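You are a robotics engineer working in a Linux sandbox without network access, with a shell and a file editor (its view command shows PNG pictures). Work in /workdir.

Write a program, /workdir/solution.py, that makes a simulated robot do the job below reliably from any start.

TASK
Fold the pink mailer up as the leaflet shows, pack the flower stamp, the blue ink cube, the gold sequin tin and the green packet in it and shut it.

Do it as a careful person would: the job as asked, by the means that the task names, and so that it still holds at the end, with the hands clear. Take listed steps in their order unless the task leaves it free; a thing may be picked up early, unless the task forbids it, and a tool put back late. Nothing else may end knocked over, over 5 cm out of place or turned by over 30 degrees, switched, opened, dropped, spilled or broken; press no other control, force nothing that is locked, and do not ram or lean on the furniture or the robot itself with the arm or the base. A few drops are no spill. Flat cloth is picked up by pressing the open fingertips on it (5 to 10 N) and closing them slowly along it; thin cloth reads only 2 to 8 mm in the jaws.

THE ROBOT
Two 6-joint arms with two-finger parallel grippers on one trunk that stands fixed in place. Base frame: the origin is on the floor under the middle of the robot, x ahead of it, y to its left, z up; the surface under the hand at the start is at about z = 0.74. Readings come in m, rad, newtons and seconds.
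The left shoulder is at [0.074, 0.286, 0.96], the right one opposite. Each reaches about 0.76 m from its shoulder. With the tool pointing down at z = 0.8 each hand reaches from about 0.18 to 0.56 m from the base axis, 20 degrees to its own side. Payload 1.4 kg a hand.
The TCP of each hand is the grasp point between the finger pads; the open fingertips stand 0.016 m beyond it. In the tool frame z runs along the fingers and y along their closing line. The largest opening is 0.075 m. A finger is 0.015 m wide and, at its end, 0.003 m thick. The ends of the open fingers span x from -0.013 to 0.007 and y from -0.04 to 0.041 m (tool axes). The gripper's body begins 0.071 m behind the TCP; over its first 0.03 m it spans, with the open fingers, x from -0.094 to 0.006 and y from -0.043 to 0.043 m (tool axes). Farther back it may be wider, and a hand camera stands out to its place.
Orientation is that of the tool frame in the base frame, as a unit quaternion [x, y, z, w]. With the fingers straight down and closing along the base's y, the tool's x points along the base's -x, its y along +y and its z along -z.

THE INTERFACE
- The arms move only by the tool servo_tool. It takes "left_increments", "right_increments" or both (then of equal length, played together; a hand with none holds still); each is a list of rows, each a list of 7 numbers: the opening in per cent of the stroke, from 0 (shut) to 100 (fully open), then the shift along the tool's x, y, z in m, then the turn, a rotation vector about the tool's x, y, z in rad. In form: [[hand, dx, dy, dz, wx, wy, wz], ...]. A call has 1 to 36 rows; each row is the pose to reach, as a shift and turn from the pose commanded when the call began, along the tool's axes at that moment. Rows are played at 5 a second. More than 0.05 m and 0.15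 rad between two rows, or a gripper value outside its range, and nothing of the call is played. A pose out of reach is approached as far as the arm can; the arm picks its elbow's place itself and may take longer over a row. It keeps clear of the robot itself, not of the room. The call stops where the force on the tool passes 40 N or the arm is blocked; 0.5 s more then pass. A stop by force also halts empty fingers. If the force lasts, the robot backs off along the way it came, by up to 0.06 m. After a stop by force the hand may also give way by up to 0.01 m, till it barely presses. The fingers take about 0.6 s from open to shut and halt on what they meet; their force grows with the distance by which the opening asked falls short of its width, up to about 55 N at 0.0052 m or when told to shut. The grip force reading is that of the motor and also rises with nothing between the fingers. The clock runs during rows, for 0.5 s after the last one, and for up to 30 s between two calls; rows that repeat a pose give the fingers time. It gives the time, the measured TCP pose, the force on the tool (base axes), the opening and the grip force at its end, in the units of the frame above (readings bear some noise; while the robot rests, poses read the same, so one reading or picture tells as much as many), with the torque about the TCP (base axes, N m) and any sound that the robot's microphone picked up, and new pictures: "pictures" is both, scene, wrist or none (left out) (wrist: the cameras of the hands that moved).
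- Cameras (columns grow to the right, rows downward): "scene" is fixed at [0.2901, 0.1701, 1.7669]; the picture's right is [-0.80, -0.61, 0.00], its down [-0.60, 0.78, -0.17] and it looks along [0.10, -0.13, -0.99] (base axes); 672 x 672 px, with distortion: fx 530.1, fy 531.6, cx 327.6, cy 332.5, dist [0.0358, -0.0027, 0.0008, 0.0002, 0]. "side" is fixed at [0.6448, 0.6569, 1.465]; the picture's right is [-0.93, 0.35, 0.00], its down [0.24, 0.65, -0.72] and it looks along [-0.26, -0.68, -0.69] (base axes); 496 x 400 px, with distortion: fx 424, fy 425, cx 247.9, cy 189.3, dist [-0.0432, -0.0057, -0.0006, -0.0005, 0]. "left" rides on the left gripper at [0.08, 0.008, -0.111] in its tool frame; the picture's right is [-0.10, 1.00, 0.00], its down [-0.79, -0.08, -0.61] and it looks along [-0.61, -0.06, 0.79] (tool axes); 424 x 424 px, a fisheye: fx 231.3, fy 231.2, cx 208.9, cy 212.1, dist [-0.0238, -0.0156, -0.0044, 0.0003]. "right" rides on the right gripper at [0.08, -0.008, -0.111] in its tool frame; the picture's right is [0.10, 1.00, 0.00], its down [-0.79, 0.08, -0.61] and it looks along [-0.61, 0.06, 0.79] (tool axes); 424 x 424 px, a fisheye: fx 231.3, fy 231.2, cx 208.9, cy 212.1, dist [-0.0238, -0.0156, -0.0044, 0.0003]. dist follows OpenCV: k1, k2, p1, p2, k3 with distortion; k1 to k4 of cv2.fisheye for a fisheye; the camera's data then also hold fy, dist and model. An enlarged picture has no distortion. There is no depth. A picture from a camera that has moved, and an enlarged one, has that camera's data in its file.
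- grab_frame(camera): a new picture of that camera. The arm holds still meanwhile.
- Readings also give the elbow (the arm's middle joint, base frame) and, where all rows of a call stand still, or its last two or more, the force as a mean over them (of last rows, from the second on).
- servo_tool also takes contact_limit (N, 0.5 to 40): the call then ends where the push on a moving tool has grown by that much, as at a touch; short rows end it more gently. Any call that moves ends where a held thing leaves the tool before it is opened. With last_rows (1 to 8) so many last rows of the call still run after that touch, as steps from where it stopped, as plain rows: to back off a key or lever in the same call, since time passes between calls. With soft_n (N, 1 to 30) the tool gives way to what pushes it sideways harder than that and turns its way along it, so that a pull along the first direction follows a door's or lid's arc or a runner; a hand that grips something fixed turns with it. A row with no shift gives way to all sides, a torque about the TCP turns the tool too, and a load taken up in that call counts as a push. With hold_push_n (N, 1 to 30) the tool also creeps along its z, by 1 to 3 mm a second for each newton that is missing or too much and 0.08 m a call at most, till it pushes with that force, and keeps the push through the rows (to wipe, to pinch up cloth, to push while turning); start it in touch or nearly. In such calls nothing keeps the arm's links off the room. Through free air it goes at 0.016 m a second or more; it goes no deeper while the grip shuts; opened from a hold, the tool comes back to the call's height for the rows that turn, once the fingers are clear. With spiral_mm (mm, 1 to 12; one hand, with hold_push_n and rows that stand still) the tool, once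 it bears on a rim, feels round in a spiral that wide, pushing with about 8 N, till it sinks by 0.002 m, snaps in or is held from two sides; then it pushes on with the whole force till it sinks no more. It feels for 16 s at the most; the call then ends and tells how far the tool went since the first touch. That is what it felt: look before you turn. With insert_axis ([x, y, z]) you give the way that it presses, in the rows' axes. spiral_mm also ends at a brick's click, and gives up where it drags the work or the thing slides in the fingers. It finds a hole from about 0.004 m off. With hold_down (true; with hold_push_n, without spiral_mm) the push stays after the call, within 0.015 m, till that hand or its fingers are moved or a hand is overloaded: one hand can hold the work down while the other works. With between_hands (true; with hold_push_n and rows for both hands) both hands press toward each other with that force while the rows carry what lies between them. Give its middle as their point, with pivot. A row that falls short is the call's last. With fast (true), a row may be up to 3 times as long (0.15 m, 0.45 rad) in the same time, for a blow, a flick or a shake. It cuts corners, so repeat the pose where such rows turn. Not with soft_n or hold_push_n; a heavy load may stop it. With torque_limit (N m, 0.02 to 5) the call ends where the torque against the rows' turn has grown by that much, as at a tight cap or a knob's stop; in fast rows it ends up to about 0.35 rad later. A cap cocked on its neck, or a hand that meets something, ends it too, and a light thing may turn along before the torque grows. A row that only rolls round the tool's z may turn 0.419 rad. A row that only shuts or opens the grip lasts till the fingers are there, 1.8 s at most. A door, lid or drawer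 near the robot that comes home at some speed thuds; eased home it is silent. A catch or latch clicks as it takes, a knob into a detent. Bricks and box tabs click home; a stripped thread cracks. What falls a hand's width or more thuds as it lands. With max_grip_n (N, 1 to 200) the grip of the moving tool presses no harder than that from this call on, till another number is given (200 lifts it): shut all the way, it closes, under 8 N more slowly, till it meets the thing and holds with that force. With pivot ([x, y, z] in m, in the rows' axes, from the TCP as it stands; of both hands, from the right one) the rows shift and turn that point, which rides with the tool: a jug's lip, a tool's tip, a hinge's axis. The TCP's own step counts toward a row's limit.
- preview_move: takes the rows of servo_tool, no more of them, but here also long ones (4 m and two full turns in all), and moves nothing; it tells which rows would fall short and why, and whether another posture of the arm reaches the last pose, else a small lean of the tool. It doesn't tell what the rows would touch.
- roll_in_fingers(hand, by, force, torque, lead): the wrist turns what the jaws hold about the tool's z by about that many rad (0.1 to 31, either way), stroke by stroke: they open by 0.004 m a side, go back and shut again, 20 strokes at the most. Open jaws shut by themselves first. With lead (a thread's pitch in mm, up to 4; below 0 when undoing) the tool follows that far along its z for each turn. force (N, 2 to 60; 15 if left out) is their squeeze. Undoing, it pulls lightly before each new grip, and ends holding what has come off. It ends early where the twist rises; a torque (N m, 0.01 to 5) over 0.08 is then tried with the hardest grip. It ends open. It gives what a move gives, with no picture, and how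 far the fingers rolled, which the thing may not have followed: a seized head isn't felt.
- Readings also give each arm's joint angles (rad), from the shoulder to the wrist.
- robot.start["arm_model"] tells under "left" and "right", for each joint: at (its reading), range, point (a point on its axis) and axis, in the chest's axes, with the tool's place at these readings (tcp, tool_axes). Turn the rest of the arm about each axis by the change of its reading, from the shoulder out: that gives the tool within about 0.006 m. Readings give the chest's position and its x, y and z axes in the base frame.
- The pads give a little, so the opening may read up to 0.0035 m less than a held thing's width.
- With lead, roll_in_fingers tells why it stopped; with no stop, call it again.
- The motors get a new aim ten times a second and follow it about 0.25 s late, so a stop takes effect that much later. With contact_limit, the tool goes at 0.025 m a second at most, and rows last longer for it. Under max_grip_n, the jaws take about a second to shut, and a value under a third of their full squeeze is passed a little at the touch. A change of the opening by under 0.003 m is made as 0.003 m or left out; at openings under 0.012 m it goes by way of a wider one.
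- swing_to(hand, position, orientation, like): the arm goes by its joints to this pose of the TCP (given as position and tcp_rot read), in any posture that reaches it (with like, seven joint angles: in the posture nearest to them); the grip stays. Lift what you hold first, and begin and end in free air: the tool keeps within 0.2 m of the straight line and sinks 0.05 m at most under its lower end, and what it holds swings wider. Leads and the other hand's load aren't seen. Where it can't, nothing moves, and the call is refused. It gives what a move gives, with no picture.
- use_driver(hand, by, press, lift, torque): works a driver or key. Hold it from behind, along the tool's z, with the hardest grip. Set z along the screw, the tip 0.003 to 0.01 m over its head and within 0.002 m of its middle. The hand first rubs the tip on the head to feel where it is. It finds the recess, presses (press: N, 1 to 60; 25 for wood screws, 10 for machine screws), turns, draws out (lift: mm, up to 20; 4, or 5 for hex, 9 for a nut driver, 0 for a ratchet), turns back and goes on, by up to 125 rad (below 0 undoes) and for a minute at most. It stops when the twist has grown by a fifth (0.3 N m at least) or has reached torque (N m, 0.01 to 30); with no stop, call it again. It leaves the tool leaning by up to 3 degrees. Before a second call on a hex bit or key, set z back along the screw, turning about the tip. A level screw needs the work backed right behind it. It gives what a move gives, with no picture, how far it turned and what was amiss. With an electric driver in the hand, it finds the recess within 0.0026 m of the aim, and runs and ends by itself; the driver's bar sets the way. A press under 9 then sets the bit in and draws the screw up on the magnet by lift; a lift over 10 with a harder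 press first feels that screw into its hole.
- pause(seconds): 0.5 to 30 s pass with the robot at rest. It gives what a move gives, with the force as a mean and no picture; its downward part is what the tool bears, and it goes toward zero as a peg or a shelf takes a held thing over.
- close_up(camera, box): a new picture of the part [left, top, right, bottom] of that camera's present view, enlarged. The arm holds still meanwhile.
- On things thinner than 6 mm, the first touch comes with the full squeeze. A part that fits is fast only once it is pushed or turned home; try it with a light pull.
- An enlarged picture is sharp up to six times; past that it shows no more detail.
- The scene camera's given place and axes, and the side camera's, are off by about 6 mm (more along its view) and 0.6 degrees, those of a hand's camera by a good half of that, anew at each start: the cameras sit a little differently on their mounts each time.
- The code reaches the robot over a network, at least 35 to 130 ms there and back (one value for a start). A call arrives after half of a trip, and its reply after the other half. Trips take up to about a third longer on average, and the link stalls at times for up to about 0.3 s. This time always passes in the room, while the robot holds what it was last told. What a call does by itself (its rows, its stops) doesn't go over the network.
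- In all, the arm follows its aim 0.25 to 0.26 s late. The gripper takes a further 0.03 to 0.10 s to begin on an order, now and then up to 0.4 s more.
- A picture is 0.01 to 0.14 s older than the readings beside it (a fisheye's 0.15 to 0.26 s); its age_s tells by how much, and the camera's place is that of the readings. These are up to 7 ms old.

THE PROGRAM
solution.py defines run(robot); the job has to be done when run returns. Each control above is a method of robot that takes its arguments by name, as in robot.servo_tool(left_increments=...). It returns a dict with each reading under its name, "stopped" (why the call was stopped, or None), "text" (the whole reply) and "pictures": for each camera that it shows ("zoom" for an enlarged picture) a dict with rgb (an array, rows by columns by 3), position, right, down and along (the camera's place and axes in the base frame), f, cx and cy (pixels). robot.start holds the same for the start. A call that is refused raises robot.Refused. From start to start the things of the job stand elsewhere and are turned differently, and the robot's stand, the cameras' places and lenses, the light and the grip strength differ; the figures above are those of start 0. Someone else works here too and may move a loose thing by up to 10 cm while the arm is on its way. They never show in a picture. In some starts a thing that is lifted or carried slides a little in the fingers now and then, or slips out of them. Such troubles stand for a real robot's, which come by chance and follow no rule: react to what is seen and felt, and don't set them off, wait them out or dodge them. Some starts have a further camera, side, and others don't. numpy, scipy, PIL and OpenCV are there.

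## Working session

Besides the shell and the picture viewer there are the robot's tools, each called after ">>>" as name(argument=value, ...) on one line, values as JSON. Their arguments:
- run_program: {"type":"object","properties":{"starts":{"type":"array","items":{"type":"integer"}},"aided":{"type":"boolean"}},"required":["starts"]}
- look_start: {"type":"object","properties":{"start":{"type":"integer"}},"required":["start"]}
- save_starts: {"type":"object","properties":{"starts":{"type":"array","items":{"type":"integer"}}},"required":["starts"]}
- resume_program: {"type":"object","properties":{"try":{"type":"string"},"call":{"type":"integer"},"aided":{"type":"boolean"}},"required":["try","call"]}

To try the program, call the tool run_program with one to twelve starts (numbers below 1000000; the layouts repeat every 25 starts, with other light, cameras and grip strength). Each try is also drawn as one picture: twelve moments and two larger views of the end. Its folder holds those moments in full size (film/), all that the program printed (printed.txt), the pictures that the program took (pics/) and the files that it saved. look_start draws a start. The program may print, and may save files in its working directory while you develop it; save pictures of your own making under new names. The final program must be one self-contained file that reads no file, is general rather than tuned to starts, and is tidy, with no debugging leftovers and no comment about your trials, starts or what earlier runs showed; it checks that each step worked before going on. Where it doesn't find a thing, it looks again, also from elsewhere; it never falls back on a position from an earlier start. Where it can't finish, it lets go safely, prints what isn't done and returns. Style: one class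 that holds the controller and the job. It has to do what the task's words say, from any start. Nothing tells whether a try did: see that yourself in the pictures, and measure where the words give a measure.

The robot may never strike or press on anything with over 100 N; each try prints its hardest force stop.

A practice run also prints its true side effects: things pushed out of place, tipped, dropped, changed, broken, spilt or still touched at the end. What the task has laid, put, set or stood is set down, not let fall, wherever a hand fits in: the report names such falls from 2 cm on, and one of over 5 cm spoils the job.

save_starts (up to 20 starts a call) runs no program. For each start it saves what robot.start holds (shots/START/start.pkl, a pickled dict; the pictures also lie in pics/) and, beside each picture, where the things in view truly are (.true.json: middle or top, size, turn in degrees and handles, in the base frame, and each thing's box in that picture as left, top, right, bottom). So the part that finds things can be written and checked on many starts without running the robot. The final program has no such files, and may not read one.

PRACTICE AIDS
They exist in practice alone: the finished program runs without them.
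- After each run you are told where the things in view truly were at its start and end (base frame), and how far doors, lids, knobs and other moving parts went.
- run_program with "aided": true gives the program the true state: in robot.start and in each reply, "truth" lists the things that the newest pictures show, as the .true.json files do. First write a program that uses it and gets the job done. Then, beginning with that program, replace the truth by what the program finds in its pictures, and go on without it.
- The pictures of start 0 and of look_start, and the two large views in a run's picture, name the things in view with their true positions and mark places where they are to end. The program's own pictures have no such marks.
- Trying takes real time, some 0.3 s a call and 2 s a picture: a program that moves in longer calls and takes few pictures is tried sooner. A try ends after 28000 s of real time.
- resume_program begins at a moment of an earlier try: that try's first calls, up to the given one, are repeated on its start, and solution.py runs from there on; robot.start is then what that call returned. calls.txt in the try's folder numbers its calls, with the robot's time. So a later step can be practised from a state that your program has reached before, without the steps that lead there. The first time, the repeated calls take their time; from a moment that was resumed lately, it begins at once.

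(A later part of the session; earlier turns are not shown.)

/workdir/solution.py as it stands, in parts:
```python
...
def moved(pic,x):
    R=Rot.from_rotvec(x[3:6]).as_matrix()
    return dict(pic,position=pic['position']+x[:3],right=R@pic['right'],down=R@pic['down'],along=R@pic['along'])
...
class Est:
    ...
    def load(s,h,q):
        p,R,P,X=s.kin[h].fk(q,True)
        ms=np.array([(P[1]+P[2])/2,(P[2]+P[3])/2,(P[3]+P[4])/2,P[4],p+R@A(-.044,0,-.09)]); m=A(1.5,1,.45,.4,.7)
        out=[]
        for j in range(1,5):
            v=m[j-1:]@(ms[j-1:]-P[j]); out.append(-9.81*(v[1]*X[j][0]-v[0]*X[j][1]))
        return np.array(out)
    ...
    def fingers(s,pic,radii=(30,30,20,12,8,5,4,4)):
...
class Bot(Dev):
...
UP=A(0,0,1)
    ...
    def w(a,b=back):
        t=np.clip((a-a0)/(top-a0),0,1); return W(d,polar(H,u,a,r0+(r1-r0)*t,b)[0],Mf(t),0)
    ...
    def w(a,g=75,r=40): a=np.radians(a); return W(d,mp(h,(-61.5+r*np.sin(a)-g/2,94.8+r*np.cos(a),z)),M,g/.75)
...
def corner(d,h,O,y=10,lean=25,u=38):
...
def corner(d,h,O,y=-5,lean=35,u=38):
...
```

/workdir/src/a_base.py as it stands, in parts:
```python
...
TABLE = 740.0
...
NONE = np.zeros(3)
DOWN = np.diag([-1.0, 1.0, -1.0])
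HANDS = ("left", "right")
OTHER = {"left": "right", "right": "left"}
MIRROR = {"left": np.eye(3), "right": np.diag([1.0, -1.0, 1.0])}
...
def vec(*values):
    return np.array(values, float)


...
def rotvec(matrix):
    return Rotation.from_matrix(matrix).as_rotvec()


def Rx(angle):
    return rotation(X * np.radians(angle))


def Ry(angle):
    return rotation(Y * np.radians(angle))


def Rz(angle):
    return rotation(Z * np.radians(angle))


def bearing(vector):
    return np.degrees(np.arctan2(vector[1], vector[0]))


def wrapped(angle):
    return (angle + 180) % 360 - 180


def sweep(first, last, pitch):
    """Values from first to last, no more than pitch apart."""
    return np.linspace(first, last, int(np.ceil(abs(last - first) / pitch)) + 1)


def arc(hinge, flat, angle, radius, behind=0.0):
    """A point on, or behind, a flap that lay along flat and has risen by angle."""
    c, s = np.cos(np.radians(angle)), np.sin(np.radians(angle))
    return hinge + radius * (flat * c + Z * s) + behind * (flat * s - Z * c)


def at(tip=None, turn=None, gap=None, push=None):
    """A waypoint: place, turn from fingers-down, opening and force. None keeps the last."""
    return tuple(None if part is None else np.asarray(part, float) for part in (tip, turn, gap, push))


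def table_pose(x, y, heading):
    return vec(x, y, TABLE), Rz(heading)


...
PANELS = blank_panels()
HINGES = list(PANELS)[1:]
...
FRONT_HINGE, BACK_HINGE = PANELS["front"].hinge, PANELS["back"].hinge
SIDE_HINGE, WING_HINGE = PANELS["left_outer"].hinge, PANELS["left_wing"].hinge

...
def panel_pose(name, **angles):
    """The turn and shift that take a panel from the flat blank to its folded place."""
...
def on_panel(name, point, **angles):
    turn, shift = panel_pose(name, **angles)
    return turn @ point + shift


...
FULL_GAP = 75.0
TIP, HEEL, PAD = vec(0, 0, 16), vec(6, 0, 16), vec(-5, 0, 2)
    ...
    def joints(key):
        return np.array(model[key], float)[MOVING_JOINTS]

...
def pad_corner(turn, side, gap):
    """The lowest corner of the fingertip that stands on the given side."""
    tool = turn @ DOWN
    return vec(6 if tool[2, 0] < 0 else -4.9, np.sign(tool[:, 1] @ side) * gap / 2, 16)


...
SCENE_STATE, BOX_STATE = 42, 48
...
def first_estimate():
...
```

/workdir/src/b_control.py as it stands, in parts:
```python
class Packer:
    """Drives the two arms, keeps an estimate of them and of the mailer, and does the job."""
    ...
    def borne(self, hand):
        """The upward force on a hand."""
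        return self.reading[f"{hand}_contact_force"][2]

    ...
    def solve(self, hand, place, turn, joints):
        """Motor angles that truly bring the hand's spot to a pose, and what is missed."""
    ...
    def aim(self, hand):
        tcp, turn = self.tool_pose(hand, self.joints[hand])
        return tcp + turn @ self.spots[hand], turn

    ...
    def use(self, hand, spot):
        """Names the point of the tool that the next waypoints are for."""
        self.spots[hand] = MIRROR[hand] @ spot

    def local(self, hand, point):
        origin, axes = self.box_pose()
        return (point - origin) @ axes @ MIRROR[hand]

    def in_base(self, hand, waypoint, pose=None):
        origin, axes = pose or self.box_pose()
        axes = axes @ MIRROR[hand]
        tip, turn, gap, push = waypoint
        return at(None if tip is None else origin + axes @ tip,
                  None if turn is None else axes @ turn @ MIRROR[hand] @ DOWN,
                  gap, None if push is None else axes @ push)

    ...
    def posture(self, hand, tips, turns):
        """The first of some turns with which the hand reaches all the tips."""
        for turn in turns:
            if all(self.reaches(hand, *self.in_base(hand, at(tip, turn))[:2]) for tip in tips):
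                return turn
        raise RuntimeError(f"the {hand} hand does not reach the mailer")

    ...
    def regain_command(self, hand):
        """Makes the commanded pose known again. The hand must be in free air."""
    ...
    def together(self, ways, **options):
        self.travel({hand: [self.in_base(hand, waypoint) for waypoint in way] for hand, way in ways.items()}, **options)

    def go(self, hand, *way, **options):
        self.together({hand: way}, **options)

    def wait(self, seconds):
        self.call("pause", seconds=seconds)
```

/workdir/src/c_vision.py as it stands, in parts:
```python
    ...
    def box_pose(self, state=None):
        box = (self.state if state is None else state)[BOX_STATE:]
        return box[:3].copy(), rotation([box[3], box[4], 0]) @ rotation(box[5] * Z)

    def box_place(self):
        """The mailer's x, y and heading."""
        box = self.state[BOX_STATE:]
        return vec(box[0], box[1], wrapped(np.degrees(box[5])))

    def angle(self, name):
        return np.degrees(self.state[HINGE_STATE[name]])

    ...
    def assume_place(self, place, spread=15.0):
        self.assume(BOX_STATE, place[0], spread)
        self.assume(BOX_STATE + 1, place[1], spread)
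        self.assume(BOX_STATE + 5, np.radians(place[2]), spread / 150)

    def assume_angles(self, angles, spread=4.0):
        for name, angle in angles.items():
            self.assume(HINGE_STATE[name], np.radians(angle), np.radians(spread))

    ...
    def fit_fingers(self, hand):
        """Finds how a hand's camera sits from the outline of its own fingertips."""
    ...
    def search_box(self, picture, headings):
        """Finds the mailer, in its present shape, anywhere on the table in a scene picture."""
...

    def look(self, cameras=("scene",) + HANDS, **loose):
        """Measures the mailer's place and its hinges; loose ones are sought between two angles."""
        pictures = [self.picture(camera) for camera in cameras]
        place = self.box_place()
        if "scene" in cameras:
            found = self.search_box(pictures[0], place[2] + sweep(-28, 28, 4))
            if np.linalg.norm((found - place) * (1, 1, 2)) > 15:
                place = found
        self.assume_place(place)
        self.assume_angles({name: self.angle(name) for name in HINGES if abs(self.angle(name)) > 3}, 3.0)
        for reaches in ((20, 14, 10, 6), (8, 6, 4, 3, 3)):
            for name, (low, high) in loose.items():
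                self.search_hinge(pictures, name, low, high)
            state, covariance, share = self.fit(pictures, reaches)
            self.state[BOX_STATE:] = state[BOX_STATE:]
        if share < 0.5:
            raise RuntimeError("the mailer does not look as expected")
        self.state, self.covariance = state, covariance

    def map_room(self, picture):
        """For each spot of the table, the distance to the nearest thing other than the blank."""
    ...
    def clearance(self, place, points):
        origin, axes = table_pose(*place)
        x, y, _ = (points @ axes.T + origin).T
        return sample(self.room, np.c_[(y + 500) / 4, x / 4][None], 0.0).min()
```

```bash
cd /workdir/src && cat > d_fold.py <<'E'

    # ------------------------------------------------------- common actions

    def rest(self, *hands):
        """Takes hands to the mailer's sides, from where their cameras see it."""
        x, y, _ = self.box_place()
        pose = table_pose(np.clip(x, 380, 430), np.clip(y, 60, 200), 5)
        for hand in hands:
            self.use(hand, TIP)
        self.travel({hand: [self.in_base(hand, at((-10, 200, 130), Rz(-90) @ Ry(-30), FULL_GAP, NONE), pose)]
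                     for hand in hands}, step=40, swing=8, grip=200)
        for hand in hands:
            self.regain_command(hand)

    def release(self, hand, back=50.0):
        """Opens a hand a little and draws it back along its fingers."""
        gap = min(FULL_GAP, max(self.gap(hand) + 6, 32.0))
        self.travel({hand: [at(push=NONE), at(gap=gap)]}, dwell=2, grip=200)
        self.withdraw(hand, back)

    def withdraw(self, hand, back):
        tip, turn = self.aim(hand)
        self.travel({hand: [at(push=NONE), at(tip - back * turn[:, 2])]})

    def let_go(self):
        for hand in HANDS:
            for action in (self.release, self.rise, self.rest):
                try:
                    action(hand)
                except RuntimeError as trouble:
                    print(f"While letting go: {trouble}.")

    def rise(self, hand, height=115.0):
        tip = self.aim(hand)[0]
        self.travel({hand: [at(push=NONE), at(tip + Z * max(0.0, TABLE + height - tip[2]))]})

    def pinch(self, hand, way, grip, least, most):
        """Shuts a hand at the end of a way and checks what it holds."""
        self.go(hand, *way, at(gap=0), dwell=4, grip=grip)
        self.check_grip(hand, least, most)

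    def check_grip(self, hand, least=0.8, most=6.0):
        if not least < self.gap(hand) < most:
            raise RuntimeError(f"the {hand} hand does not hold the card")

    def bear_on(self, hand, place, turn, gap, force):
        """Stands a hand's fingertips on the mailer and leans on it."""
        self.use(hand, HEEL)
        self.go(hand, at(place + 30 * Z, turn, gap), at(place + 8 * Z))
        push = 0.35 * force
        self.go(hand, at(place), at(push=-push * Z), step=5)
        for _ in range(4):
            lacking = force - self.borne(hand)
            if lacking < 0.17 * force:
                return
            push += min(8.0, 0.55 * lacking)
            self.go(hand, at(push=-push * Z))

    def slide(self, hands, place):
        """Moves the mailer along the table with hands that hold it or bear on it."""
        start, (origin, axes) = self.box_place(), self.box_pose()
        change = np.r_[place[:2] - start[:2], wrapped(place[2] - start[2])]
        ways = {}
        for hand in hands:
            tip, turn = self.aim(hand)
            poses = [table_pose(*(start + t * change)) for t in sweep(0, 1, 0.125)[1:]]
            ways[hand] = [at(shift + spin @ axes.T @ (tip - origin), spin @ axes.T @ turn) for shift, spin in poses]
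        self.travel(ways, step=12, swing=3, dwell=2)
        self.assume_place(place)

    def best_place(self, wanted, options, footprint, start=None):
        """The option nearest the wanted place where a footprint, also on its way from start, is clear."""
        def cost(place):
            way = [place] if start is None else [start + t * (place - start) for t in (0.4, 0.7, 1.0)]
            room = min(self.clearance(stop, footprint) for stop in way)
            return np.linalg.norm((place - wanted) * (1.5, 1, 2)) + 12 * max(0.0, 15 - room)

        return min(map(np.array, itertools.product(*options)), key=cost)

    # --------------------------------------------------------- first steps

    def survey(self):
        """Finds the blank, learns how arms and cameras truly sit, and chooses where to work."""
        self.travel({"left": [at((300, 400, 980), DOWN, FULL_GAP)], "right": [at((280, -330, 980), DOWN, FULL_GAP)]},
                    step=45, swing=8)
        for hand in HANDS:
            self.regain_command(hand)
        self.state, self.covariance = first_estimate()
        scene = self.picture("scene")
        self.assume_place(vec(400, 100, 0))
        self.assume_place(self.search_box(scene, sweep(-180, 176, 4)), 30)
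        self.state, self.covariance, _ = self.fit([scene], (10, 6, 4, 3, 3))
        self.map_room(scene)
        x, y, _ = self.box_place()
        middle = vec(np.clip(x + 30, 370, 450), np.clip(y, 60, 160), TABLE + 110)
        for number, (lean, pitch, roll) in enumerate([(10, 10, 0), (10, 35, 60), (30, 20, -60), (-10, 30, 0)]):
            ways = {}
            for hand, mirror in MIRROR.items():
                tip = middle + mirror @ (170 * Y)
                facing = Rz(bearing(tip - self.chains[hand].points[0]))
                ways[hand] = [at(tip, facing @ mirror @ Rx(-lean) @ Ry(-pitch) @ Rz(-roll) @ mirror @ DOWN)]
            self.travel(ways, step=40, swing=8, dwell=1)
            if number == 0:
                for hand in HANDS:
                    self.fit_fingers(hand)
            pictures = [self.picture(camera) for camera in ("scene",) + HANDS]
            self.follow_box(pictures[0], 1.0)
            self.state, self.covariance, share = self.fit(pictures, (30, 30, 20, 14, 10, 6, 4, 3, 3))
            if share < 0.5:
                raise RuntimeError("the blank does not look as expected")
        self.choose_places()

    def choose_places(self):
        """Places to lay the blank, to fold its walls and to pack it, clear of the other things."""
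        def rims(*names):
            return np.vstack([PANELS[name].rim for name in PANELS if name.endswith(names)])

        def patch(xs, ys):
            return np.array([(x, y, 0) for x in sweep(*xs, 15) for y in sweep(*ys, 15)])

        sides = rims("back_ear", "inner")
        folding = np.vstack([sides, patch((-30, 20), (-262, 262)), patch((60, 185), (-140, 140))])
        fold = self.best_place(vec(410, 120, 5), (sweep(395, 420, 5), sweep(110, 200, 10), sweep(-5, 15, 5)), folding)
        flat = np.vstack([sides, rims("tuck", "wing"), patch((150, 260), (140, 200))])
        self.places = {
            "fold": fold,
            "flat": self.best_place(vec(380, fold[1], 8), (sweep(320, 390, 10), sweep(110, 200, 10), sweep(-4, 28, 4)),
                                    flat, self.box_place()),
            "pack": self.best_place(vec(405, 60, 8), ([405.0], sweep(60, 120, 10), [8.0]), patch((-65, 65), (-105, 105)))}

    def lay_out(self):
        """Slides the flat blank to its place under two fingertips."""
        place = self.places["flat"]
        for _ in range(4):
            now = self.box_place()
            if np.linalg.norm((now - place) * (1.5, 1, 3)) < 20:
                return
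            spot = min((vec(0, 150, 3), vec(90, 125, 3), vec(190, 105, 3)),
                       key=lambda spot: abs((now[0] + place[0]) / 2 + spot[0] - 440))
            turns = {}
            for hand in HANDS:
                self.use(hand, TIP)
                ends = [self.in_base(hand, at(spot), table_pose(*end))[0] for end in (now, place)]
                far = max(np.linalg.norm((end - self.chains[hand].points[0])[:2]) for end in ends)
                facing = Rz(bearing(sum(ends) / 2 - self.chains[hand].points[0]) - (now[2] + place[2]) / 2)
                turns[hand] = Rx(-8) @ MIRROR[hand] @ facing @ MIRROR[hand] @ Ry(-np.interp(far, (400, 650), (0, 44)))
            self.together({hand: [at(spot + 60 * Z, turns[hand], 0)] for hand in HANDS}, step=40, swing=8, dwell=1)
            self.look()
            if np.linalg.norm(self.box_place() - now) > 12:
                continue
            self.together({hand: [at(spot + 9 * Z)] for hand in HANDS})
            self.together({hand: [at(spot), at(push=-3 * Z)] for hand in HANDS}, step=5, dwell=1)
            self.slide(HANDS, place)
            self.together({hand: [at(push=NONE), at(spot + 90 * Z, gap=FULL_GAP)] for hand in HANDS}, dwell=1)
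            self.look()
        raise RuntimeError("the blank does not stay under the fingers")

    # ---------------------------------------------------- front and back wall

    def raise_wing(self, force):
        """Pushes the left wing up by its edge, to have a handle on the flat blank."""
        hinge, length, gap = WING_HINGE + 192 * X, 53.1, 41.0
        edge, place = hinge + length * Y, vec(150, 50, 3)
        facing = bearing(self.local("right", self.chains["right"].points[0]) - place) + 180
        self.use("right", HEEL)
        self.bear_on("right", place, self.posture("right", (place, place + 40 * Z), (
            Rz(facing) @ Ry(-pitch) for pitch in sweep(8, 48, 4))), FULL_GAP, 24)
        self.use("left", pad_corner(Rx(-9) @ Ry(-12), Y, gap))
        turn = self.posture("left", (edge, hinge + 60 * Z), (Rx(-9) @ Ry(-pitch) for pitch in sweep(12, 40, 4)))
        self.go("left", at(edge + vec(0, 25, 45), turn, gap), dwell=1)
        self.look()
        self.go("left", at(edge + vec(0, 5, 8)))
        self.go("left", at(edge + vec(0, 4, -2.5)), step=5, dwell=1)
        bearing_down = self.pushes["right"][2] * Z
        self.together({"left": [at(edge + vec(0, 4 - 4 * t, -2.5), push=-t * (force * Y + 6 * Z)) for t in (0.25, 0.5, 0.75, 1)],
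                       "right": [at(push=bearing_down - 0.4 * t * force * Y) for t in (0.25, 0.5, 0.75, 1)]}, dwell=1)
        self.go("left", *(at(arc(hinge, Y, a, length, 1.5) + 3 * Z, push=-arc(NONE, Y, a, force) - max(0, 6 - 0.6 * a) * Z)
                          for a in sweep(5, 60, 5)), step=4)
        clear = arc(hinge, Y, 45, length + 12)
        self.together({"left": [at(clear, push=NONE), at(clear + vec(5, 40, 0))], "right": [at(push=bearing_down)]},
                      step=15, dwell=1)
        self.look(left_wing=(0, 48))

    def wing_grip(self, back=0.0, lid=0.0, wing=None, lift=0.0, push=None, gap=None, away=0.0):
        """The waypoint that holds the left wing; lift tips the blank up about its front wall."""
        wing = np.interp(back, (10, 90), (40, 2)) if wing is None else wing
        turn, shift = panel_pose("left_wing", back=back, lid=lid, left_wing=wing)
        tip = FRONT_HINGE + Ry(-lift) @ (turn @ (WING_HINGE + vec(204, 43, 0)) + shift - FRONT_HINGE)
        turn = Ry(-lift) @ turn @ Rx(-90) @ Ry(np.interp(back, (5, 90), (-12, 52)))
        return at(tip + away * turn[:, 2], turn, gap, push)

    def take_flat_wing(self):
        for force in (9, 11, 13):
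            if self.angle("left_wing") < 13:
                self.raise_wing(force)
        if self.angle("left_wing") < 13:
            raise RuntimeError("the wing does not come up")
        turn = self.wing_grip()[1]
        self.use("left", pad_corner(turn, Y, 28))
        self.go("left", at((196, 160, 40), turn, 28), at((196, 152, 5)))
        self.go("left", at((196, 120, 5)), step=10)
        self.use("left", PAD)
        self.go("left", self.wing_grip(gap=9), step=8)
        self.pinch("left", [], 14, 0.8, 6)
        self.assume_angles({"left_wing": 38})

    def crease_front(self):
        """Tips the blank up over its front wall, which then stands off the table."""
        self.rise("right", 60)
        self.bear_on("right", vec(-95, 15, 3), Rx(-25) @ Rz(-90), 37, 24)
        self.go("left", *(self.wing_grip(min(5, a / 6), lift=a) for a in sweep(6, 70, 7)), step=20)
        self.go("left", *(self.wing_grip(5, lift=a) for a in (60, 50, 40, 32)), step=30)
        self.rise("right", 55)
        self.use("right", HEEL)
        self.together({"left": [self.wing_grip(5, lift=a) for a in (20, 10, 0)],
                       "right": [at((-85, 30, 75)), at((-50, 60, 90)), at((-5, 75, 90), Rz(-90) @ Ry(-42), 40)]}, step=20, dwell=1)
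        self.check_grip("left")
        self.look(front=(0, 48))
        if self.angle("front") < 18:
            raise RuntimeError("the front wall does not stay off the table")

    def raise_back(self):
        """Bends the back wall half up and takes the blank to the folding place."""
        self.bear_on("right", vec(-5, 42, 3), Rz(-90) @ Ry(-42), 8, 24)
        self.go("left", *(self.wing_grip(b, push=Ry(-b) @ Z * b / 70) for b in sweep(10, 90, 10)), step=20)
        self.go("left", *(self.wing_grip(b, push=NONE) for b in sweep(80, 48, 11)), step=20)
        self.assume_angles({"back": 47, "left_wing": 26})
        self.check_grip("left")
        self.go("right", at(push=-2 * Z))
        self.slide(HANDS, self.places["fold"])
        self.rise("right", 60)

    def fold_back(self):
        """Folds the back wall far over by the left wing, so that it springs back to upright."""
        if self.angle("back") < 20:
            self.take_flat_wing()
            if self.angle("front") < 18:
                self.crease_front()
            self.raise_back()
        else:
            angles = [self.angle(name) for name in ("back", "lid", "left_wing")]
            self.use("left", PAD)
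            self.go("left", self.wing_grip(*angles, gap=45, away=70), self.wing_grip(*angles))
            self.pinch("left", [], 14, 0.8, 6)
        self.use("right", HEEL)
        self.go("right", at((0, 205, 70), Rz(-90) @ Ry(-30), FULL_GAP), dwell=1)
        self.look(back=(30, 90))
        self.bear_on("right", vec(0, 212, 3), Rz(-90) @ Ry(-30), FULL_GAP, 27)
        self.go("left", *(self.wing_grip(b, push=Ry(-b) @ Z * b / 70) for b in sweep(self.angle("back"), 130, 10)), step=20)
        self.go("left", self.wing_grip(130, -12, push=-Z), self.wing_grip(130, -30, push=-2 * Z), step=12, dwell=1, grip=45)
        for back in sweep(135, 175, 4):
            self.go("left", self.wing_grip(back, 100 - back, push=-4 * Z), dwell=1)
            if self.borne("left") > 27:
                break
        self.wait(7)
        self.check_grip("left")
        way = [(135, -35, 2), (118, -8, -10), (100, 12, -20), (90, 22, -28), (90, 22, -28), (85, 10, -12), (82, 0, 0)]
        self.go("left", *(self.wing_grip(*angles, push=NONE) for angles in way), step=20)
        self.release("left")
        self.rise("right")
        self.rest(*HANDS)
        self.assume_angles({"back": 88, "lid": -19, "left_wing": 3, "left_back_ear": -32, "right_back_ear": -32}, 8)
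        self.look(back=(60, 100), lid=(-36, 8))
        if self.angle("back") < 80:
            raise RuntimeError("the back wall does not stand")

    def fold_front(self):
        """Pushes the front wall far over, so that it springs back to upright."""
        hinge, turn, gap = FRONT_HINGE + 48 * Y, Rx(-33) @ Ry(-18) @ Rz(-90), 30.0

        def behind(angle, force):
            return at(arc(hinge, -X, angle, np.interp(angle, (20, 70), (56, 54)), 1.5) + 3 * Z,
                      push=Ry(angle) @ Z * force * np.interp(angle, (20, 60, 135), (0, 2, 3.5)))

        self.use("right", HEEL)
        self.together({"left": [at((-60, 150, 140), turn, gap)], "right": [at((10, 100, 110), Rz(-90) @ Ry(-42), 8)]})
        self.bear_on("right", vec(16, 42, 3), Rz(-90) @ Ry(-42), 8, 24)
        self.use("left", pad_corner(turn, -X, gap))
        start = self.angle("front")
        under = arc(hinge, -X, start, 62.8, 1.5) + vec(3, 0, -12)
        self.go("left", at(under + vec(-22, 0, 30)), at(under - 16 * X))
        self.go("left", at(under), step=6)
        self.go("left", *(behind(a, 1) for a in sweep(start - 5, 142, 9)), step=10, dwell=1)
        for far in sweep(147, 171, 4):
            self.go("left", behind(far, 1), dwell=1)
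            x, _, z = self.local("left", self.spot("left")[0]) - hinge
            if bearing((-x, z)) > 155 or self.borne("left") > 25:
                break
        self.wait(7)
        self.go("left", *(behind(a, 0) for a in sweep(far, 70, 14)), at(arc(hinge, -X, 60, 80, 14) + 10 * Z), step=15)
        self.rise("right")
        self.go("left", at((-60, 190, 130)))
        self.rest(*HANDS)
        self.assume_angles({"front": 88, "left_front_ear": -38, "right_front_ear": -38}, 8)
        self.look(front=(40, 100))
        if self.angle("front") < 80:
            raise RuntimeError("the front wall does not stand")

    # --------------------------------------------------- ears and side walls

    def hold_front(self, hand):
        """Takes the mailer by its front wall; gives the grip's place and turn."""
        def on_wall(angle, y=55.0, z=32.0):
            return vec(-61.5 - z / np.tan(np.radians(angle)), y, z)

        wall, turn = self.angle("front"), Rz(-90) @ Ry(-35)
        self.use(hand, TIP)
        self.go(hand, at(on_wall(80, 80, 105), turn, 40), at(on_wall(wall - 4, 65, 70)), at(on_wall(wall)))
        self.pinch(hand, [at(gap=20), at(on_wall(90), gap=8)], 30, 0.8, 6)
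        self.go(hand, at(push=-4 * Z), dwell=1)
        self.assume_angles({"front": 90})
        return on_wall(90), turn

    def hold_side(self, hand):
        """Takes the mailer by a finished side wall; gives the grip's place and turn."""
        place, turn = vec(-8, 94.8, 30), Ry(-24)
        self.use(hand, TIP)
        self.go(hand, at(place + 70 * Z, turn, 32), at(place))
        self.pinch(hand, [at(gap=14)], 30, 5, 13)
        self.go(hand, at(push=-4 * Z), dwell=1)
        return place, turn

    def fold_ear(self, hand, wall):
        """Pushes an ear in and far round with the shut fingers, so that it springs back to square."""
        name, is_back = f"left_{wall}_ear", wall == "back"
        end, stands, far = (1 if is_back else -1), self.angle(wall), (148 if is_back else 146)

        def behind(angle, force=0.0, offset=NONE):
            leans = stands - is_back * np.interp(angle, (90, 150), (0, 12))
            turn, shift = panel_pose(name, **{wall: leans, name: angle})
            tip = turn @ vec(end * 91.5, 138.8, -4.5 if is_back else -2.5) + shift
            tool = (Rx(-np.interp(angle, (60, 100, 135), (50, 25, 8)))
                    @ Ry(-np.interp(angle, (0, 60, 100, 135), (15, 45, 45, 39))) if is_back else Rz(-90) @ Ry(-33))
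            return at(np.maximum(tip, (-np.inf, -np.inf, 24)) + offset, tool, 0, force * turn[:, 2])

        way_in = [(18, 70, 75), (18, 40, 10), (14, 0, 0)] if is_back else [(-18, 30, 75), (-18, 10, 10), (-14, 0, 0)]
        self.use(hand, TIP)
        self.go(hand, *(behind(-45, 0, offset) for offset in way_in))
        self.go(hand, *(behind(a, 1) for a in sweep(-45, 90, 15)), *(behind(a, 1.3) for a in sweep(102, far, 12)), step=15, dwell=1)
        self.wait(5)
        self.go(hand, *(behind(a) for a in sweep(far, 70, 16)[1:]), behind(70, 0, (0, 15, 10)), behind(70, 0, (0, 25, 75)))
        self.assume_angles({f"{hand}_{wall}_ear": 88})

    def fold_ears(self, hand):
        holder, ears = OTHER[hand], {wall: f"{hand}_{wall}_ear" for wall in ("front", "back")}
        self.hold_front(holder)
        self.look()
        for wall, ear in ears.items():
            if self.angle(ear) < 70:
                self.fold_ear(hand, wall)
        self.rest(hand)
        self.release(holder, 70)
        self.rest(holder)
        self.look(back=(56, 100), **{ear: (-48, 100) for ear in ears.values()})
        if min(map(self.angle, ears.values())) < 70:
            raise RuntimeError(f"the {hand} ears are not in")

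    def right_back(self, hand):
        """Pushes the back wall upright again where the ears have pulled it back."""
        def behind(angle, out=0.0, force=0.0):
            return at(arc(BACK_HINGE + (78 + out) * Y, X, angle, np.interp(angle, (40, 90), (52, 38)), 3),
                      Rx(-62) @ Ry(-12), 0, -force * X)

        self.use(hand, HEEL)
        self.go(hand, behind(45, 100))
        self.go(hand, behind(45), step=15)
        self.go(hand, *(behind(a, force=2) for a in sweep(55, 96, 11)), step=10, dwell=1)
        self.go(hand, behind(65), behind(65, 100))
        self.assume_angles({"back": 85})

    def side_waypoint(self, y, z, lean, gap=0.0, pitch=24.0):
        """A waypoint at a side wall, for the pad of the finger nearer the mailer's middle."""
        turn = Rx(-lean) @ Ry(-pitch)
        return at(vec(-8, y, z) + turn @ Y * gap / 2, turn, gap)

    def roll_side(self, hand, grip):
        """Tips the mailer to get a finger under a side flap, raises it and rolls its end inward."""
        def tipped(angle, force=0.0):
            return at(98.2 * Y + Rx(-angle) @ (grip[0] - 98.2 * Y), Rx(-angle) @ grip[1], push=-force * Z)

        def raising(angle):
            _, y, z = arc(SIDE_HINGE, Y, angle, 116 - angle / 45, angle / 22.5)
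            return self.side_waypoint(y, z, 42, 0, np.interp(angle, (0, 60), (10, 24)))

        def rolling(angle):
            crest = vec(0, 98.2, 64.6) + Rx(min(90, 0.65 * angle)) @ Z * 6.8
            _, y, z = arc(crest, Y, 90 + angle, 44, np.interp(angle, (0, 90, 180), (4, 2.5, 1.5)))
            lean = np.interp(angle, (0, 70, 110, 160), (42, 20, 15, 0))
            outside = (np.interp(angle, (95, 130, 170), (114, 102, 99.7)) - y) / np.cos(np.radians(lean))
            return self.side_waypoint(y, z, lean, np.interp(angle, (10, 70), (0, 70)) if angle < 95 else outside)

        holder = OTHER[hand]
        self.use(hand, TIP)
        self.go(hand, *(self.side_waypoint(250, z, 42, 0, 10) for z in (90, 12)))
        self.go(holder, tipped(7), swing=3.5)
        self.go(hand, self.side_waypoint(214, 9, 42, 0, 10), step=10)
        self.go(holder, tipped(0), tipped(0, 5), swing=2.3)
        self.go(hand, *map(raising, sweep(13, 90, 9)), step=12)
        self.go(hand, *map(rolling, sweep(15, 150, 8)), step=8)
        self.go(hand, self.side_waypoint(81.8, 25, 0, 28), dwell=1)

    def lock_side(self, hand):
        """Squeezes a rolled side wall and draws it down till its tabs click into the base."""
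        clicks = self.clicks
        self.go(hand, *(self.side_waypoint(*pad, 0, gap) for pad, gap in
                        [((83.8, 27), 22), ((86.8, 29), 16), ((89.8, 31), 10), ((93.8, 32), 0)]), dwell=3, grip=55)
        self.check_grip(hand, 5, 13)
        self.go(hand, self.side_waypoint(93.8, 30, 0), dwell=3, grip=14)
        for z in sweep(26, 11, 3):
            if self.clicks >= clicks + 2 or self.borne(hand) > 30:
                break
            self.go(hand, self.side_waypoint(93.8, z, 0), dwell=1)
        self.go(hand, self.side_waypoint(78.8, z + 5, 0, 30), dwell=2, grip=200)
        self.go(hand, self.side_waypoint(79.8, 100, 0, 30))
        return self.clicks > clicks

    def level_top(self, hand):
        """Presses the inner edge of a side wall's top down level."""
        self.go(hand, at((0, 92.5, 92), Ry(-4), 0), at((0, 92.5, 76)))
        for z in sweep(68, 50, 3):
            self.go(hand, at((0, 92.5, z)), dwell=1)
            if self.borne(hand) > 21:
                break
        self.go(hand, at((0, 92.5, 100)))

    def fold_side(self, hand):
        holder = OTHER[hand]
        grip = self.hold_side(holder) if self.angle(f"{holder}_outer") > 80 else self.hold_front(holder)
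        self.look(back=(56, 100))
        if self.angle("back") < 84 and self.angle(f"{holder}_outer") < 80:
            self.right_back(hand)
        self.roll_side(hand, grip)
        locked = self.lock_side(hand)
        self.assume_angles({f"{hand}_{part}": 90 for part in ("outer", "top", "inner", "front_ear", "back_ear")}, 2)
        self.assume_angles({"front": 90, "back": 90}, 2)
        self.regain_command(hand)
        self.level_top(hand)
        self.rest(hand)
        self.release(holder, 70)
        self.rest(holder)
        self.look()
        if not locked:
            raise RuntimeError(f"the {hand} wall's tabs did not click")

    def bring_near(self):
        """Slides the box to where the right hand reaches all of it."""
        self.hold_side("right")
        self.go("right", at(push=NONE))
        self.slide(["right"], self.places["pack"])
        self.release("right", 70)
        self.rest(*HANDS)
        self.look(lid=(-40, 8))
E
cat > f_shut.py <<'E'

    # ------------------------------------------------------------ the lid

    def stand_on_side(self, hand):
        self.use(hand, HEEL)
        self.go(hand, at((-5, 125, 110), Rz(-90) @ Ry(-55), 60))
        self.bear_on(hand, vec(-5, 94.5, 66), Rz(-90) @ Ry(-55), 60, 16)

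    def lid_grip(self, lid, gap=None, away=0.0, radius=104.0):
        turn = Ry(-lid) @ Rz(-90) @ Ry(-55)
        return at(on_panel("lid", vec(124.7 + radius, 42, 1.5), back=90, lid=lid) + away * turn[:, 2], turn, gap)

    def hold_lid(self, hand):
        lid = self.angle("lid")
        self.use(hand, TIP)
        self.go(hand, self.lid_grip(lid, 60, 100, 134), self.lid_grip(lid, 60, 60, 112), self.lid_grip(lid))
        self.pinch(hand, [at(gap=20)], 40, 0.8, 6)

    def fold_wing(self, hand):
        """Pushes a wing in and far round while the other hand holds the lid."""
        holder, lid = OTHER[hand], 6.0

        def behind(angle, force=0.0, out=0.0):
            turn, shift = panel_pose("left_wing", back=90, lid=lid, left_wing=angle)
            return at(turn @ vec(198.7, 127.4, -2.5) + shift + out * Y,
                      Ry(-lid - np.interp(angle, (60, 150), (0, 22))) @ Rz(-90) @ Ry(-55), 0, force * turn[:, 2])

        self.stand_on_side(hand)
        self.hold_lid(holder)
        self.go(holder, *(self.lid_grip(angle) for angle in (0, 12, 22, 12, lid)))
        self.rise(hand)
        self.use(hand, TIP)
        self.go(hand, behind(-25, out=70), behind(-25))
        self.go(hand, *(behind(a, 1) for a in sweep(-10, 90, 15)), *(behind(a, 1.5) for a in sweep(102, 160, 12)), step=15, dwell=1)
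        self.wait(5)
        self.go(hand, *(behind(a) for a in sweep(143, 75, 17)), behind(75, out=70))
        self.go(holder, self.lid_grip(0))
        self.release(holder, 100)
        self.rest(*HANDS)
        self.assume_angles({"lid": -2, f"{hand}_wing": 89})
        self.look(lid=(-24, 16), **{f"{hand}_wing": (0, 104)})
        if self.angle(f"{hand}_wing") < 75:
            raise RuntimeError(f"the {hand} wing is not in")

    def bend_tuck(self):
        """Bends the tuck flap over by its corner."""
        def grip(tuck, gap=None, away=0.0, lid=None):
            lid = np.interp(tuck, (0, 60), (0, -10)) if lid is None else lid
            turn = Ry(-lid - tuck) @ Rz(-90) @ Ry(-52)
            return at(on_panel("tuck", vec(275.8, 52, 1.5), back=90.5, lid=lid, tuck=tuck) + away * turn[:, 2], turn, gap)

        tuck, lid = self.angle("tuck"), self.angle("lid")
        self.use("left", TIP)
        self.go("left", grip(tuck, 50, 90, lid), grip(tuck, 50, 0, lid))
        self.pinch("left", [at(gap=20)], 40, 0.8, 6)
        self.go("left", *map(grip, sweep(tuck, 96, 10)), dwell=1)
        self.go("left", *map(grip, sweep(86, 44, 11)))
        self.go("left", grip(44, 20), dwell=2, grip=200)
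        self.go("left", grip(44, 20, 70))
        self.assume_angles({"lid": -6, "tuck": 44})

    def close_lid(self):
        """Steers the tuck flap over with one finger, pinches it in across the lid's edge and presses the lid down."""
        lid, tuck = self.angle("lid"), self.angle("tuck")

        def on_tuck(lid, tuck, radius, above=0.0):
            return on_panel("tuck", vec(243.8 + radius, -5, -above), back=90.5, lid=lid, tuck=tuck)

        def on_lid(lid, above=0.0):
            return on_panel("lid", vec(208.8, -5, -above), back=90.5, lid=lid)

        def span(near, far, push):
            across = far - near
            return at((near + far) / 2, Ry(-bearing(across[::2])) @ Rz(-90) @ Ry(-35), np.linalg.norm(across), push)

        def resistance(lid, bent):
            """The force at the finger that the two creases take."""
            square = 2.6 * min(bent - tuck + 18, 0.45 * bent + 25) / 42
            along = (2.8 * (0.45 * lid + 25) - square * (42 + 119 * np.cos(np.radians(bent)))) / (119 * np.sin(np.radians(bent)))
            return Ry(-90 - lid - bent) @ vec(along, 0, square)

        def steering(lid, bent, above=0.0, share=0.8):
            near, slope = on_tuck(lid, bent, 42, above), np.interp(lid + bent, (40, 75, 100, 132), (0, -14, -14, 2))
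            return span(near, near + Ry(-slope) @ X * np.interp(bent, (65, 98), (75, 62)), share * resistance(lid, bent))

        def pinching(lid, push=NONE):
            return span(on_tuck(lid, 126, 33), on_lid(lid), 1.2 * Ry(-90 - lid) @ Z + push)

        def pressing(lid, force, above=0.0):
            return span(on_lid(lid, above) - Ry(-8) @ X * 66, on_lid(lid, above), -force * Z)

        self.use("left", HEEL)
        self.go("left", steering(lid, tuck, 45, 0), steering(lid, tuck, 4, 0))
        stops = [(lid, tuck), (20, tuck + 5), (33, 64), (35, 82), (34, 98)]
        self.go("left", *(steering(*angles) for a, b in zip(stops, stops[1:]) for angles in np.linspace(a, b, 5)[1:]), step=10)
        self.go("left", span(on_tuck(34, 103, 41), on_lid(34), 0.6 * resistance(34, 100)), step=4, dwell=1)
        self.go("left", pinching(36, X - Z), step=4, dwell=2)
        self.go("left", *map(pinching, sweep(40, 70, 4)), step=6, dwell=1)
        self.go("left", pressing(72, 1), step=6, swing=3.5, dwell=1)
        for lid in (80, 86, 90, 92, 94, 96, 98):
            self.go("left", pressing(lid, 2), step=5, dwell=1)
            if lid > 88 and self.borne("left") > 10:
                break
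        self.withdraw("right", 40)
        self.rest("right")
        self.wait(8)
        self.go("left", pressing(88, 0), pressing(82, 0), pressing(82, 0, 70), step=10)
        self.rest("left")

    def shut(self):
        self.stand_on_side("right")
        if self.angle("tuck") < 30:
            self.bend_tuck()
        self.look(lid=(-24, 60), tuck=(12, 80))
        if self.angle("tuck") < 30:
            raise RuntimeError("the tuck flap does not stay bent")
        self.close_lid()
        self.assume_angles({"lid": 91, "tuck": 89})
        self.look(lid=(32, 92))
        if self.angle("lid") < 85:
            raise RuntimeError("the lid does not stay shut")

    # ------------------------------------------------------------- the job

    def steps(self):
        return [("finding the blank", self.survey),
                ("laying the blank out", self.lay_out),
                ("the back wall", self.fold_back),
                ("the front wall", self.fold_front),
                ("the left ears", self.fold_ears, "left"),
                ("the right ears", self.fold_ears, "right"),
                ("the right wall", self.fold_side, "right"),
                ("the left wall", self.fold_side, "left"),
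                ("bringing the box near", self.bring_near),
                *((f"packing the {name}", self.pack, name) for name in GOODS),
                ("the left wing", self.fold_wing, "left"),
                ("the right wing", self.fold_wing, "right"),
                ("shutting the lid", self.shut)]

    def attempt(self, title, step, *arguments):
        """Does a step; after trouble it lets go, looks again and tries anew."""
        for number in range(3):
            try:
                if number and self.places:
                    self.look()
                step(*arguments)
                return True
            except RuntimeError as trouble:
                print(f"Trouble with {title}: {trouble}.")
                self.let_go()
        return False

    def run(self):
        steps = self.steps()
        for number, step in enumerate(steps):
            if not self.attempt(*step):
                print("Not done: " + ", ".join(title for title, *_ in steps[number:]) + ".")
                return
        print("The mailer is folded, packed and shut.")


def run(robot):
    Packer(robot).run()
E
cat > e_pack.py <<'E'

    # -------------------------------------------------------------- packing

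    def pack(self, name):
        pass
E
cat > a_goods.py <<'E'


# --------------------------------------------------------------- the goods

GOODS = {}
E
python3 - <<'E'
import re
p='/workdir/src/c_vision.py'; s=open(p).read()
old=s[s.index('    def look(self'):s.index('        self.assume_angles({name: self.angle(name) for name in HINGES')]
new='''    def follow_box(self, scene, spread):
        """Loosens the mailer's place by spread, or takes a new one if it has been moved."""
        place = self.box_place()
        found = self.search_box(scene, place[2] + sweep(-28, 28, 4))
        if np.linalg.norm((found - place) * (1, 1, 2)) > 15:
            self.assume_place(found)
        else:
            for i, more in ((BOX_STATE, spread), (BOX_STATE + 1, spread), (BOX_STATE + 5, spread / 150)):
                self.covariance[i, i] += more ** 2

    def look(self, **loose):
        """Measures the mailer's place and its hinges; loose ones are sought between two angles."""
        pictures = [self.picture(camera) for camera in ("scene",) + HANDS]
        self.follow_box(pictures[0], 8.0)
'''
open(p,'w').write(s.replace(old,new))
E
cat > /workdir/build.sh <<'E'
#!/bin/bash
# build.sh            -> final program
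# build.sh dev CFG    -> with harness
cd /workdir; cat src/a_base.py src/a_goods.py src/b_control.py src/c_vision.py src/d_fold.py src/e_pack.py src/f_shut.py > final.py
cp final.py solution.py
if [ "$1" = dev ]; then cat dev/harness.py >> solution.py; echo "CFG.update($2)" >> solution.py; fi
python3 -m py_compile solution.py
E
chmod +x /workdir/build.sh
cat > /workdir/dev/harness.py <<'E'

# ======================= dev harness
import pickle, os, time, traceback, sys
CFG=dict(resume=None,stop=None,cheat=False,retry=True,trace=False,dump=True)
np.set_printoptions(precision=1, suppress=True, linewidth=170)
TRUE={'front':'front wall','back':'back wall','lid':'lid','tuck':'tuck flap'}
for _h in HANDS: TRUE.update({f'{_h}_front_ear':f'{_h} front ear',f'{_h}_back_ear':f'{_h} back ear',f'{_h}_outer':f'{_h} outer wall',f'{_h}_top':f'{_h} wall top',f'{_h}_inner':f'{_h} inner wall',f'{_h}_wing':f'{_h} lid wing'})
def short(n): return ''.join(w[0] for w in n.split('_')).upper() if '_' in n else n
class Done(BaseException): pass
class Dev(Packer):
    def __init__(s,robot):
        s.n=0; s.truth={}; s.shots=[]; s.nlook=0
        if CFG['resume']:
            run_,k=CFG['resume']; s.__dict__.update(pickle.load(open(f'/workdir/runs/{run_}/state_{k}.pkl','rb'))); s.robot=robot; s.shots=[]
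            s.reading.update(robot.start)
        else: Packer.__init__(s,robot); s.index=0
        s.note(robot.start); s.log=open('log.txt','w',buffering=1); s.t0=time.time()
    def say(s,*a,loud=False):
        print(*a,file=s.log)
        if loud: print(*a)
    def note(s,r):
        for t in r.get('truth') or []: s.truth[t['name']]=dict(t,n=s.n)
    def call(s,name,**kw):
        if CFG['trace'] and name=='servo_tool' and s.index in CFG['trace']: kw['pictures']='both'
        try: r=Packer.call(s,name,**kw)
        finally: s.n+=1
        s.note(r)
        if r.get('stopped'): s.say('   STOP',s.n,r['stopped'][:120])
        if r.get('heard'): s.say('   heard',s.n,r['heard'])
        return r
    def travel(s,ways,**kw):
        try: Packer.travel(s,ways,**kw)
        finally:
            f=sys._getframe(1)
            while f.f_code.co_name in('go','together'): f=f.f_back
            o,B=s.box_pose()
            for h in ways:
                p,R=s.spot(h); a,Ra=s.aim(h)
                s.say(f'#{s.n} t={s.reading["t"]} {f.f_code.co_name} {h[0]} tip={(p-o)@B} err={(p-a)@B} rot={np.degrees(np.linalg.norm(rotvec(R@Ra.T))):.1f} F={np.array(s.reading[h+"_contact_force"])@B} gap={s.gap(h):.1f}')
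            if CFG['trace'] and s.index in CFG['trace']: s.say('      true',' '.join(f'{short(n)}={a:.0f}' for n,a in s.true_angles(1).items() if abs(a)>2),s.true_box())
    def true_angles(s,age=4):
        return {n:s.truth['pink mailer '+k]['now'] for n,k in TRUE.items() if s.truth.get('pink mailer '+k,{'n':-99})['n']>s.n-age}
    def true_box(s):
        m=s.truth.get('pink mailer'); return None if not m else vec(1000*m['centre'][0],1000*m['centre'][1],wrapped(m['yaw']+90),m['tilt'])
    def picture(s,*a,**k):
        p=Packer.picture(s,*a,**k); s.shots=s.shots[-2:]+[p]; return p
    def fit(s,pictures,reaches):
        r=Packer.fit(s,pictures,reaches); s.share=r[2]; return r
    def look(s,**loose):
        before=s.state.copy(),s.covariance.copy(); t0=time.time(); s.share=-1
        try: Packer.look(s,**loose)
        finally:
            t=s.true_angles(); tb=s.true_box()
            s.say(f'  look{s.nlook} #{s.n} share={s.share:.2f} box={s.box_place()}',f'd={s.box_place()-tb[:3]} tilt={tb[3]}' if tb is not None else '',
                ' '.join(f'{short(n)}={s.angle(n):.0f}'+(f'/{t[n]:.0f}' if n in t else '') for n in HINGES if n in loose or abs(s.angle(n)-t.get(n,s.angle(n)))>5),loud=CFG.get('loud',True))
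            s.say('     all',' '.join(f'{short(n)}={s.angle(n):.0f}'+(f'/{t[n]:.0f}' if n in t else '') for n in HINGES if abs(s.angle(n))>2 or abs(t.get(n,0))>2),f'{time.time()-t0:.1f}s')
            if CFG['dump']:
                pickle.dump(dict(before=before,after=s.state.copy(),loose=loose,true=t,box=tb,chains=s.chains,step=s.index,pics=[{k:v for k,v in p.items() if k not in('colour','light','pink')} for p in s.shots]),open(f'look_{s.nlook:02d}.pkl','wb'))
            s.nlook+=1
            if CFG['cheat']: s.assume_angles(t,1)
    def let_go(s):
        s.say(traceback.format_exc()[-700:])
        if not CFG['retry']: raise Done
        Packer.let_go(s)
    def run(s):
        steps=s.steps()
        try:
            while s.index<len(steps):
                d={k:v for k,v in s.__dict__.items() if k not in('robot','log','shots')}; d['reading']={k:v for k,v in s.reading.items() if k not in('pictures','truth')}
                pickle.dump(d,open(f'state_{s.index}.pkl','wb'))
                s.say(f'== {s.index} {steps[s.index][0]} @{s.n} t={s.reading["t"]} real={time.time()-s.t0:.0f}',loud=True)
                if s.index==CFG['stop']: break
                if not s.attempt(*steps[s.index]): print('GAVE UP'); break
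                if s.index==0: s.say('  ',{k:v.tolist() for k,v in s.places.items()},s.box_place(),s.true_box(),loud=True)
                s.index+=1
        except Done: pass
def run(robot): Dev(robot).run()
E
cd /workdir; cp solution.py dev/old_solution.py; ./build.sh dev "stop=1" && wc final.py; cat runs/083_start12/calls.txt | head -12; grep -h "heard\|>>" runs/07[5-8]_start12/printed.txt | head -5 | cut -c1-250
```

```text
 1399  8149 70341 final.py
1 2.4 s servo_tool
2 2.5 s close_up
3 2.5 s close_up
4 5.4 s servo_tool
5 9.7 s servo_tool
6 13.0 s servo_tool
7 15.4 s servo_tool
8 16.8 s servo_tool
9 20.0 s servo_tool
10 21.3 s servo_tool
11 22.5 s servo_tool
12 23.7 s servo_tool
   >> 175 heard: click, click {'heard': 'click, click'}
   >> heard: click, click
   >> 183 heard: click, click {'heard': 'click, click'}
   >> heard: click, click
```

```bash
cd /workdir; cat > dev/dry2.py <<'E'
import sys,pickle,collections
exec(open('/workdir/final.py').read())
np.set_printoptions(precision=1, suppress=True, linewidth=170)
class Fake:
    start=pickle.load(open('/workdir/shots/12/start.pkl','rb'))
class Dry(Packer):
    def __init__(s): Packer.__init__(s,Fake()); s.worst=collections.defaultdict(lambda:[0,999]); s.astray=set()
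    def play(s,poses,options): pass
    def call(s,*a,**k): return {}
    def read_joints(s,h): return s.joints.get(h,Packer.read_joints(s,h))
    def check_grip(s,*a): pass
    def borne(s,h): return 0 if sys._getframe(1).f_code.co_name!='bear_on' else 50
    def lock_side(s,h): Packer.lock_side(s,h); return True
    def look(s,**loose):
        f=sys._getframe(1).f_code.co_name
        if f=='raise_wing' and loose: s.assume_angles({'left_wing':20})
        if f=='crease_front': s.assume_angles({'front':32})
        if f=='fold_ears' and loose: s.assume_angles({'back':70})
    def commands(s,hand,rows):
        f=sys._getframe(1)
        while f.f_code.co_name in('go','together','travel','<dictcomp>','pinch','bear_on'): f=f.f_back
        key=f.f_code.co_name+':'+hand[0]; q=s.joints[hand]
        for tip,turn,gap,push in rows:
            q,short,askew=s.solve(hand,tip,turn,q); w=s.worst[key]; w[0]=max(w[0],askew if short<4 else 99); w[1]=min(w[1],(tip-190*turn[:,2])[0])
        return [(None,None,0)],q
    def report(s): return ' '.join(f'{k}={a:.0f}'+(f'/x{x:.0f}' if x<205 else '') for k,(a,x) in s.worst.items() if a>3 or x<205)
def trial(flat,fold,pack,first,last,start=None):
    d=Dry(); d.places=dict(flat=vec(*flat),fold=vec(*fold),pack=vec(*pack)); d.assume_place(vec(*(start or (flat if first<=2 else fold if first<=8 else pack))))
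    if first>2: d.assume_angles(dict(front=32,back=88,lid=-19))
    if first>8: d.assume_angles(dict(front=90,back=90))
    d.rest(*HANDS); d.worst.clear(); d.joints={h:d.solve(h,*d.aim(h),vec(0,.7,1.6,.9,1.57,0))[0] for h in HANDS}
    try:
        for t,f,*a in d.steps()[first:last]: f(*a)
    except RuntimeError as e: return 'ERR '+str(e)+' '+d.report()
    return d.report()
if __name__=='__main__':
    print('all',trial((380,120,8),(410,120,5),(405,60,8),2,99))
    for flat in[(320,120,8),(320,200,8),(320,120,28),(320,200,28),(350,160,20),(390,110,-4),(390,200,-4),(390,200,28),(390,110,28)]: print('flat',flat,trial(flat,(410,120,5),(405,60,8),2,3))
    for fold in[(395,110,-5),(395,110,15),(395,200,-5),(395,200,15),(420,110,-5),(420,110,15),(420,200,-5),(420,200,15),(410,160,5)]: print('fold',fold,trial((370,fold[1],8),fold,(405,60,8),2,9))
    for pack in[(405,60,8),(405,120,8),(390,60,8),(390,90,8)]: print('pack',pack,trial((370,120,8),(410,120,5),pack,9,99))
E
time python3 dev/dry2.py
```

```text
all fold_front:l=0/x205 hold_lid:r=32 bend_tuck:l=4 close_lid:l=7
flat (320, 120, 8) crease_front:l=3/x150
flat (320, 200, 8) crease_front:l=6/x150
flat (320, 120, 28) crease_front:l=16/x78
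flat (320, 200, 28) crease_front:l=3/x78
flat (350, 160, 20) crease_front:l=4/x133
flat (390, 110, -4) take_flat_wing:l=5
flat (390, 200, -4) take_flat_wing:l=12 crease_front:l=4 raise_back:l=99
flat (390, 200, 28) ERR the right hand does not reach the mailer 
flat (390, 110, 28) crease_front:l=4/x148
fold (395, 110, -5) crease_front:l=0/x200 slide:l=16 fold_back:l=10 withdraw:l=6
fold (395, 110, 15) crease_front:l=0/x200 fold_back:l=0/x205 fold_front:l=0/x170
fold (395, 200, -5) crease_front:l=0/x200 slide:l=99 fold_back:l=22 withdraw:l=7 fold_front:l=4 fold_ear:l=99 level_top:r=32
fold (395, 200, 15) crease_front:l=0/x200 fold_back:l=7/x205 fold_front:l=0/x170 level_top:r=11
fold (420, 110, -5) crease_front:l=0/x200 slide:l=8 fold_back:l=10 withdraw:l=6
fold (420, 110, 15) crease_front:l=0/x200 fold_front:l=0/x195 fold_ear:r=4 level_top:r=99
fold (420, 200, -5) crease_front:l=0/x200 slide:l=99 fold_back:l=99 withdraw:l=6 fold_ear:l=99 level_top:r=8
fold (420, 200, 15) crease_front:l=0/x200 fold_back:l=6 fold_front:l=0/x195 fold_ear:r=7 right_back:r=5 level_top:r=14
fold (410, 160, 5) crease_front:l=0/x200 fold_back:l=8 withdraw:l=4 fold_front:l=0/x205 level_top:r=99
pack (405, 60, 8) hold_lid:r=32 bend_tuck:l=4 close_lid:l=7
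pack (405, 120, 8) hold_lid:r=41 bend_tuck:l=4
pack (390, 60, 8) hold_lid:r=20 bend_tuck:l=5
pack (390, 90, 8) hold_lid:r=34 bend_tuck:l=5
real	0m13.920s
user	0m13.712s
sys	0m0.106s
```

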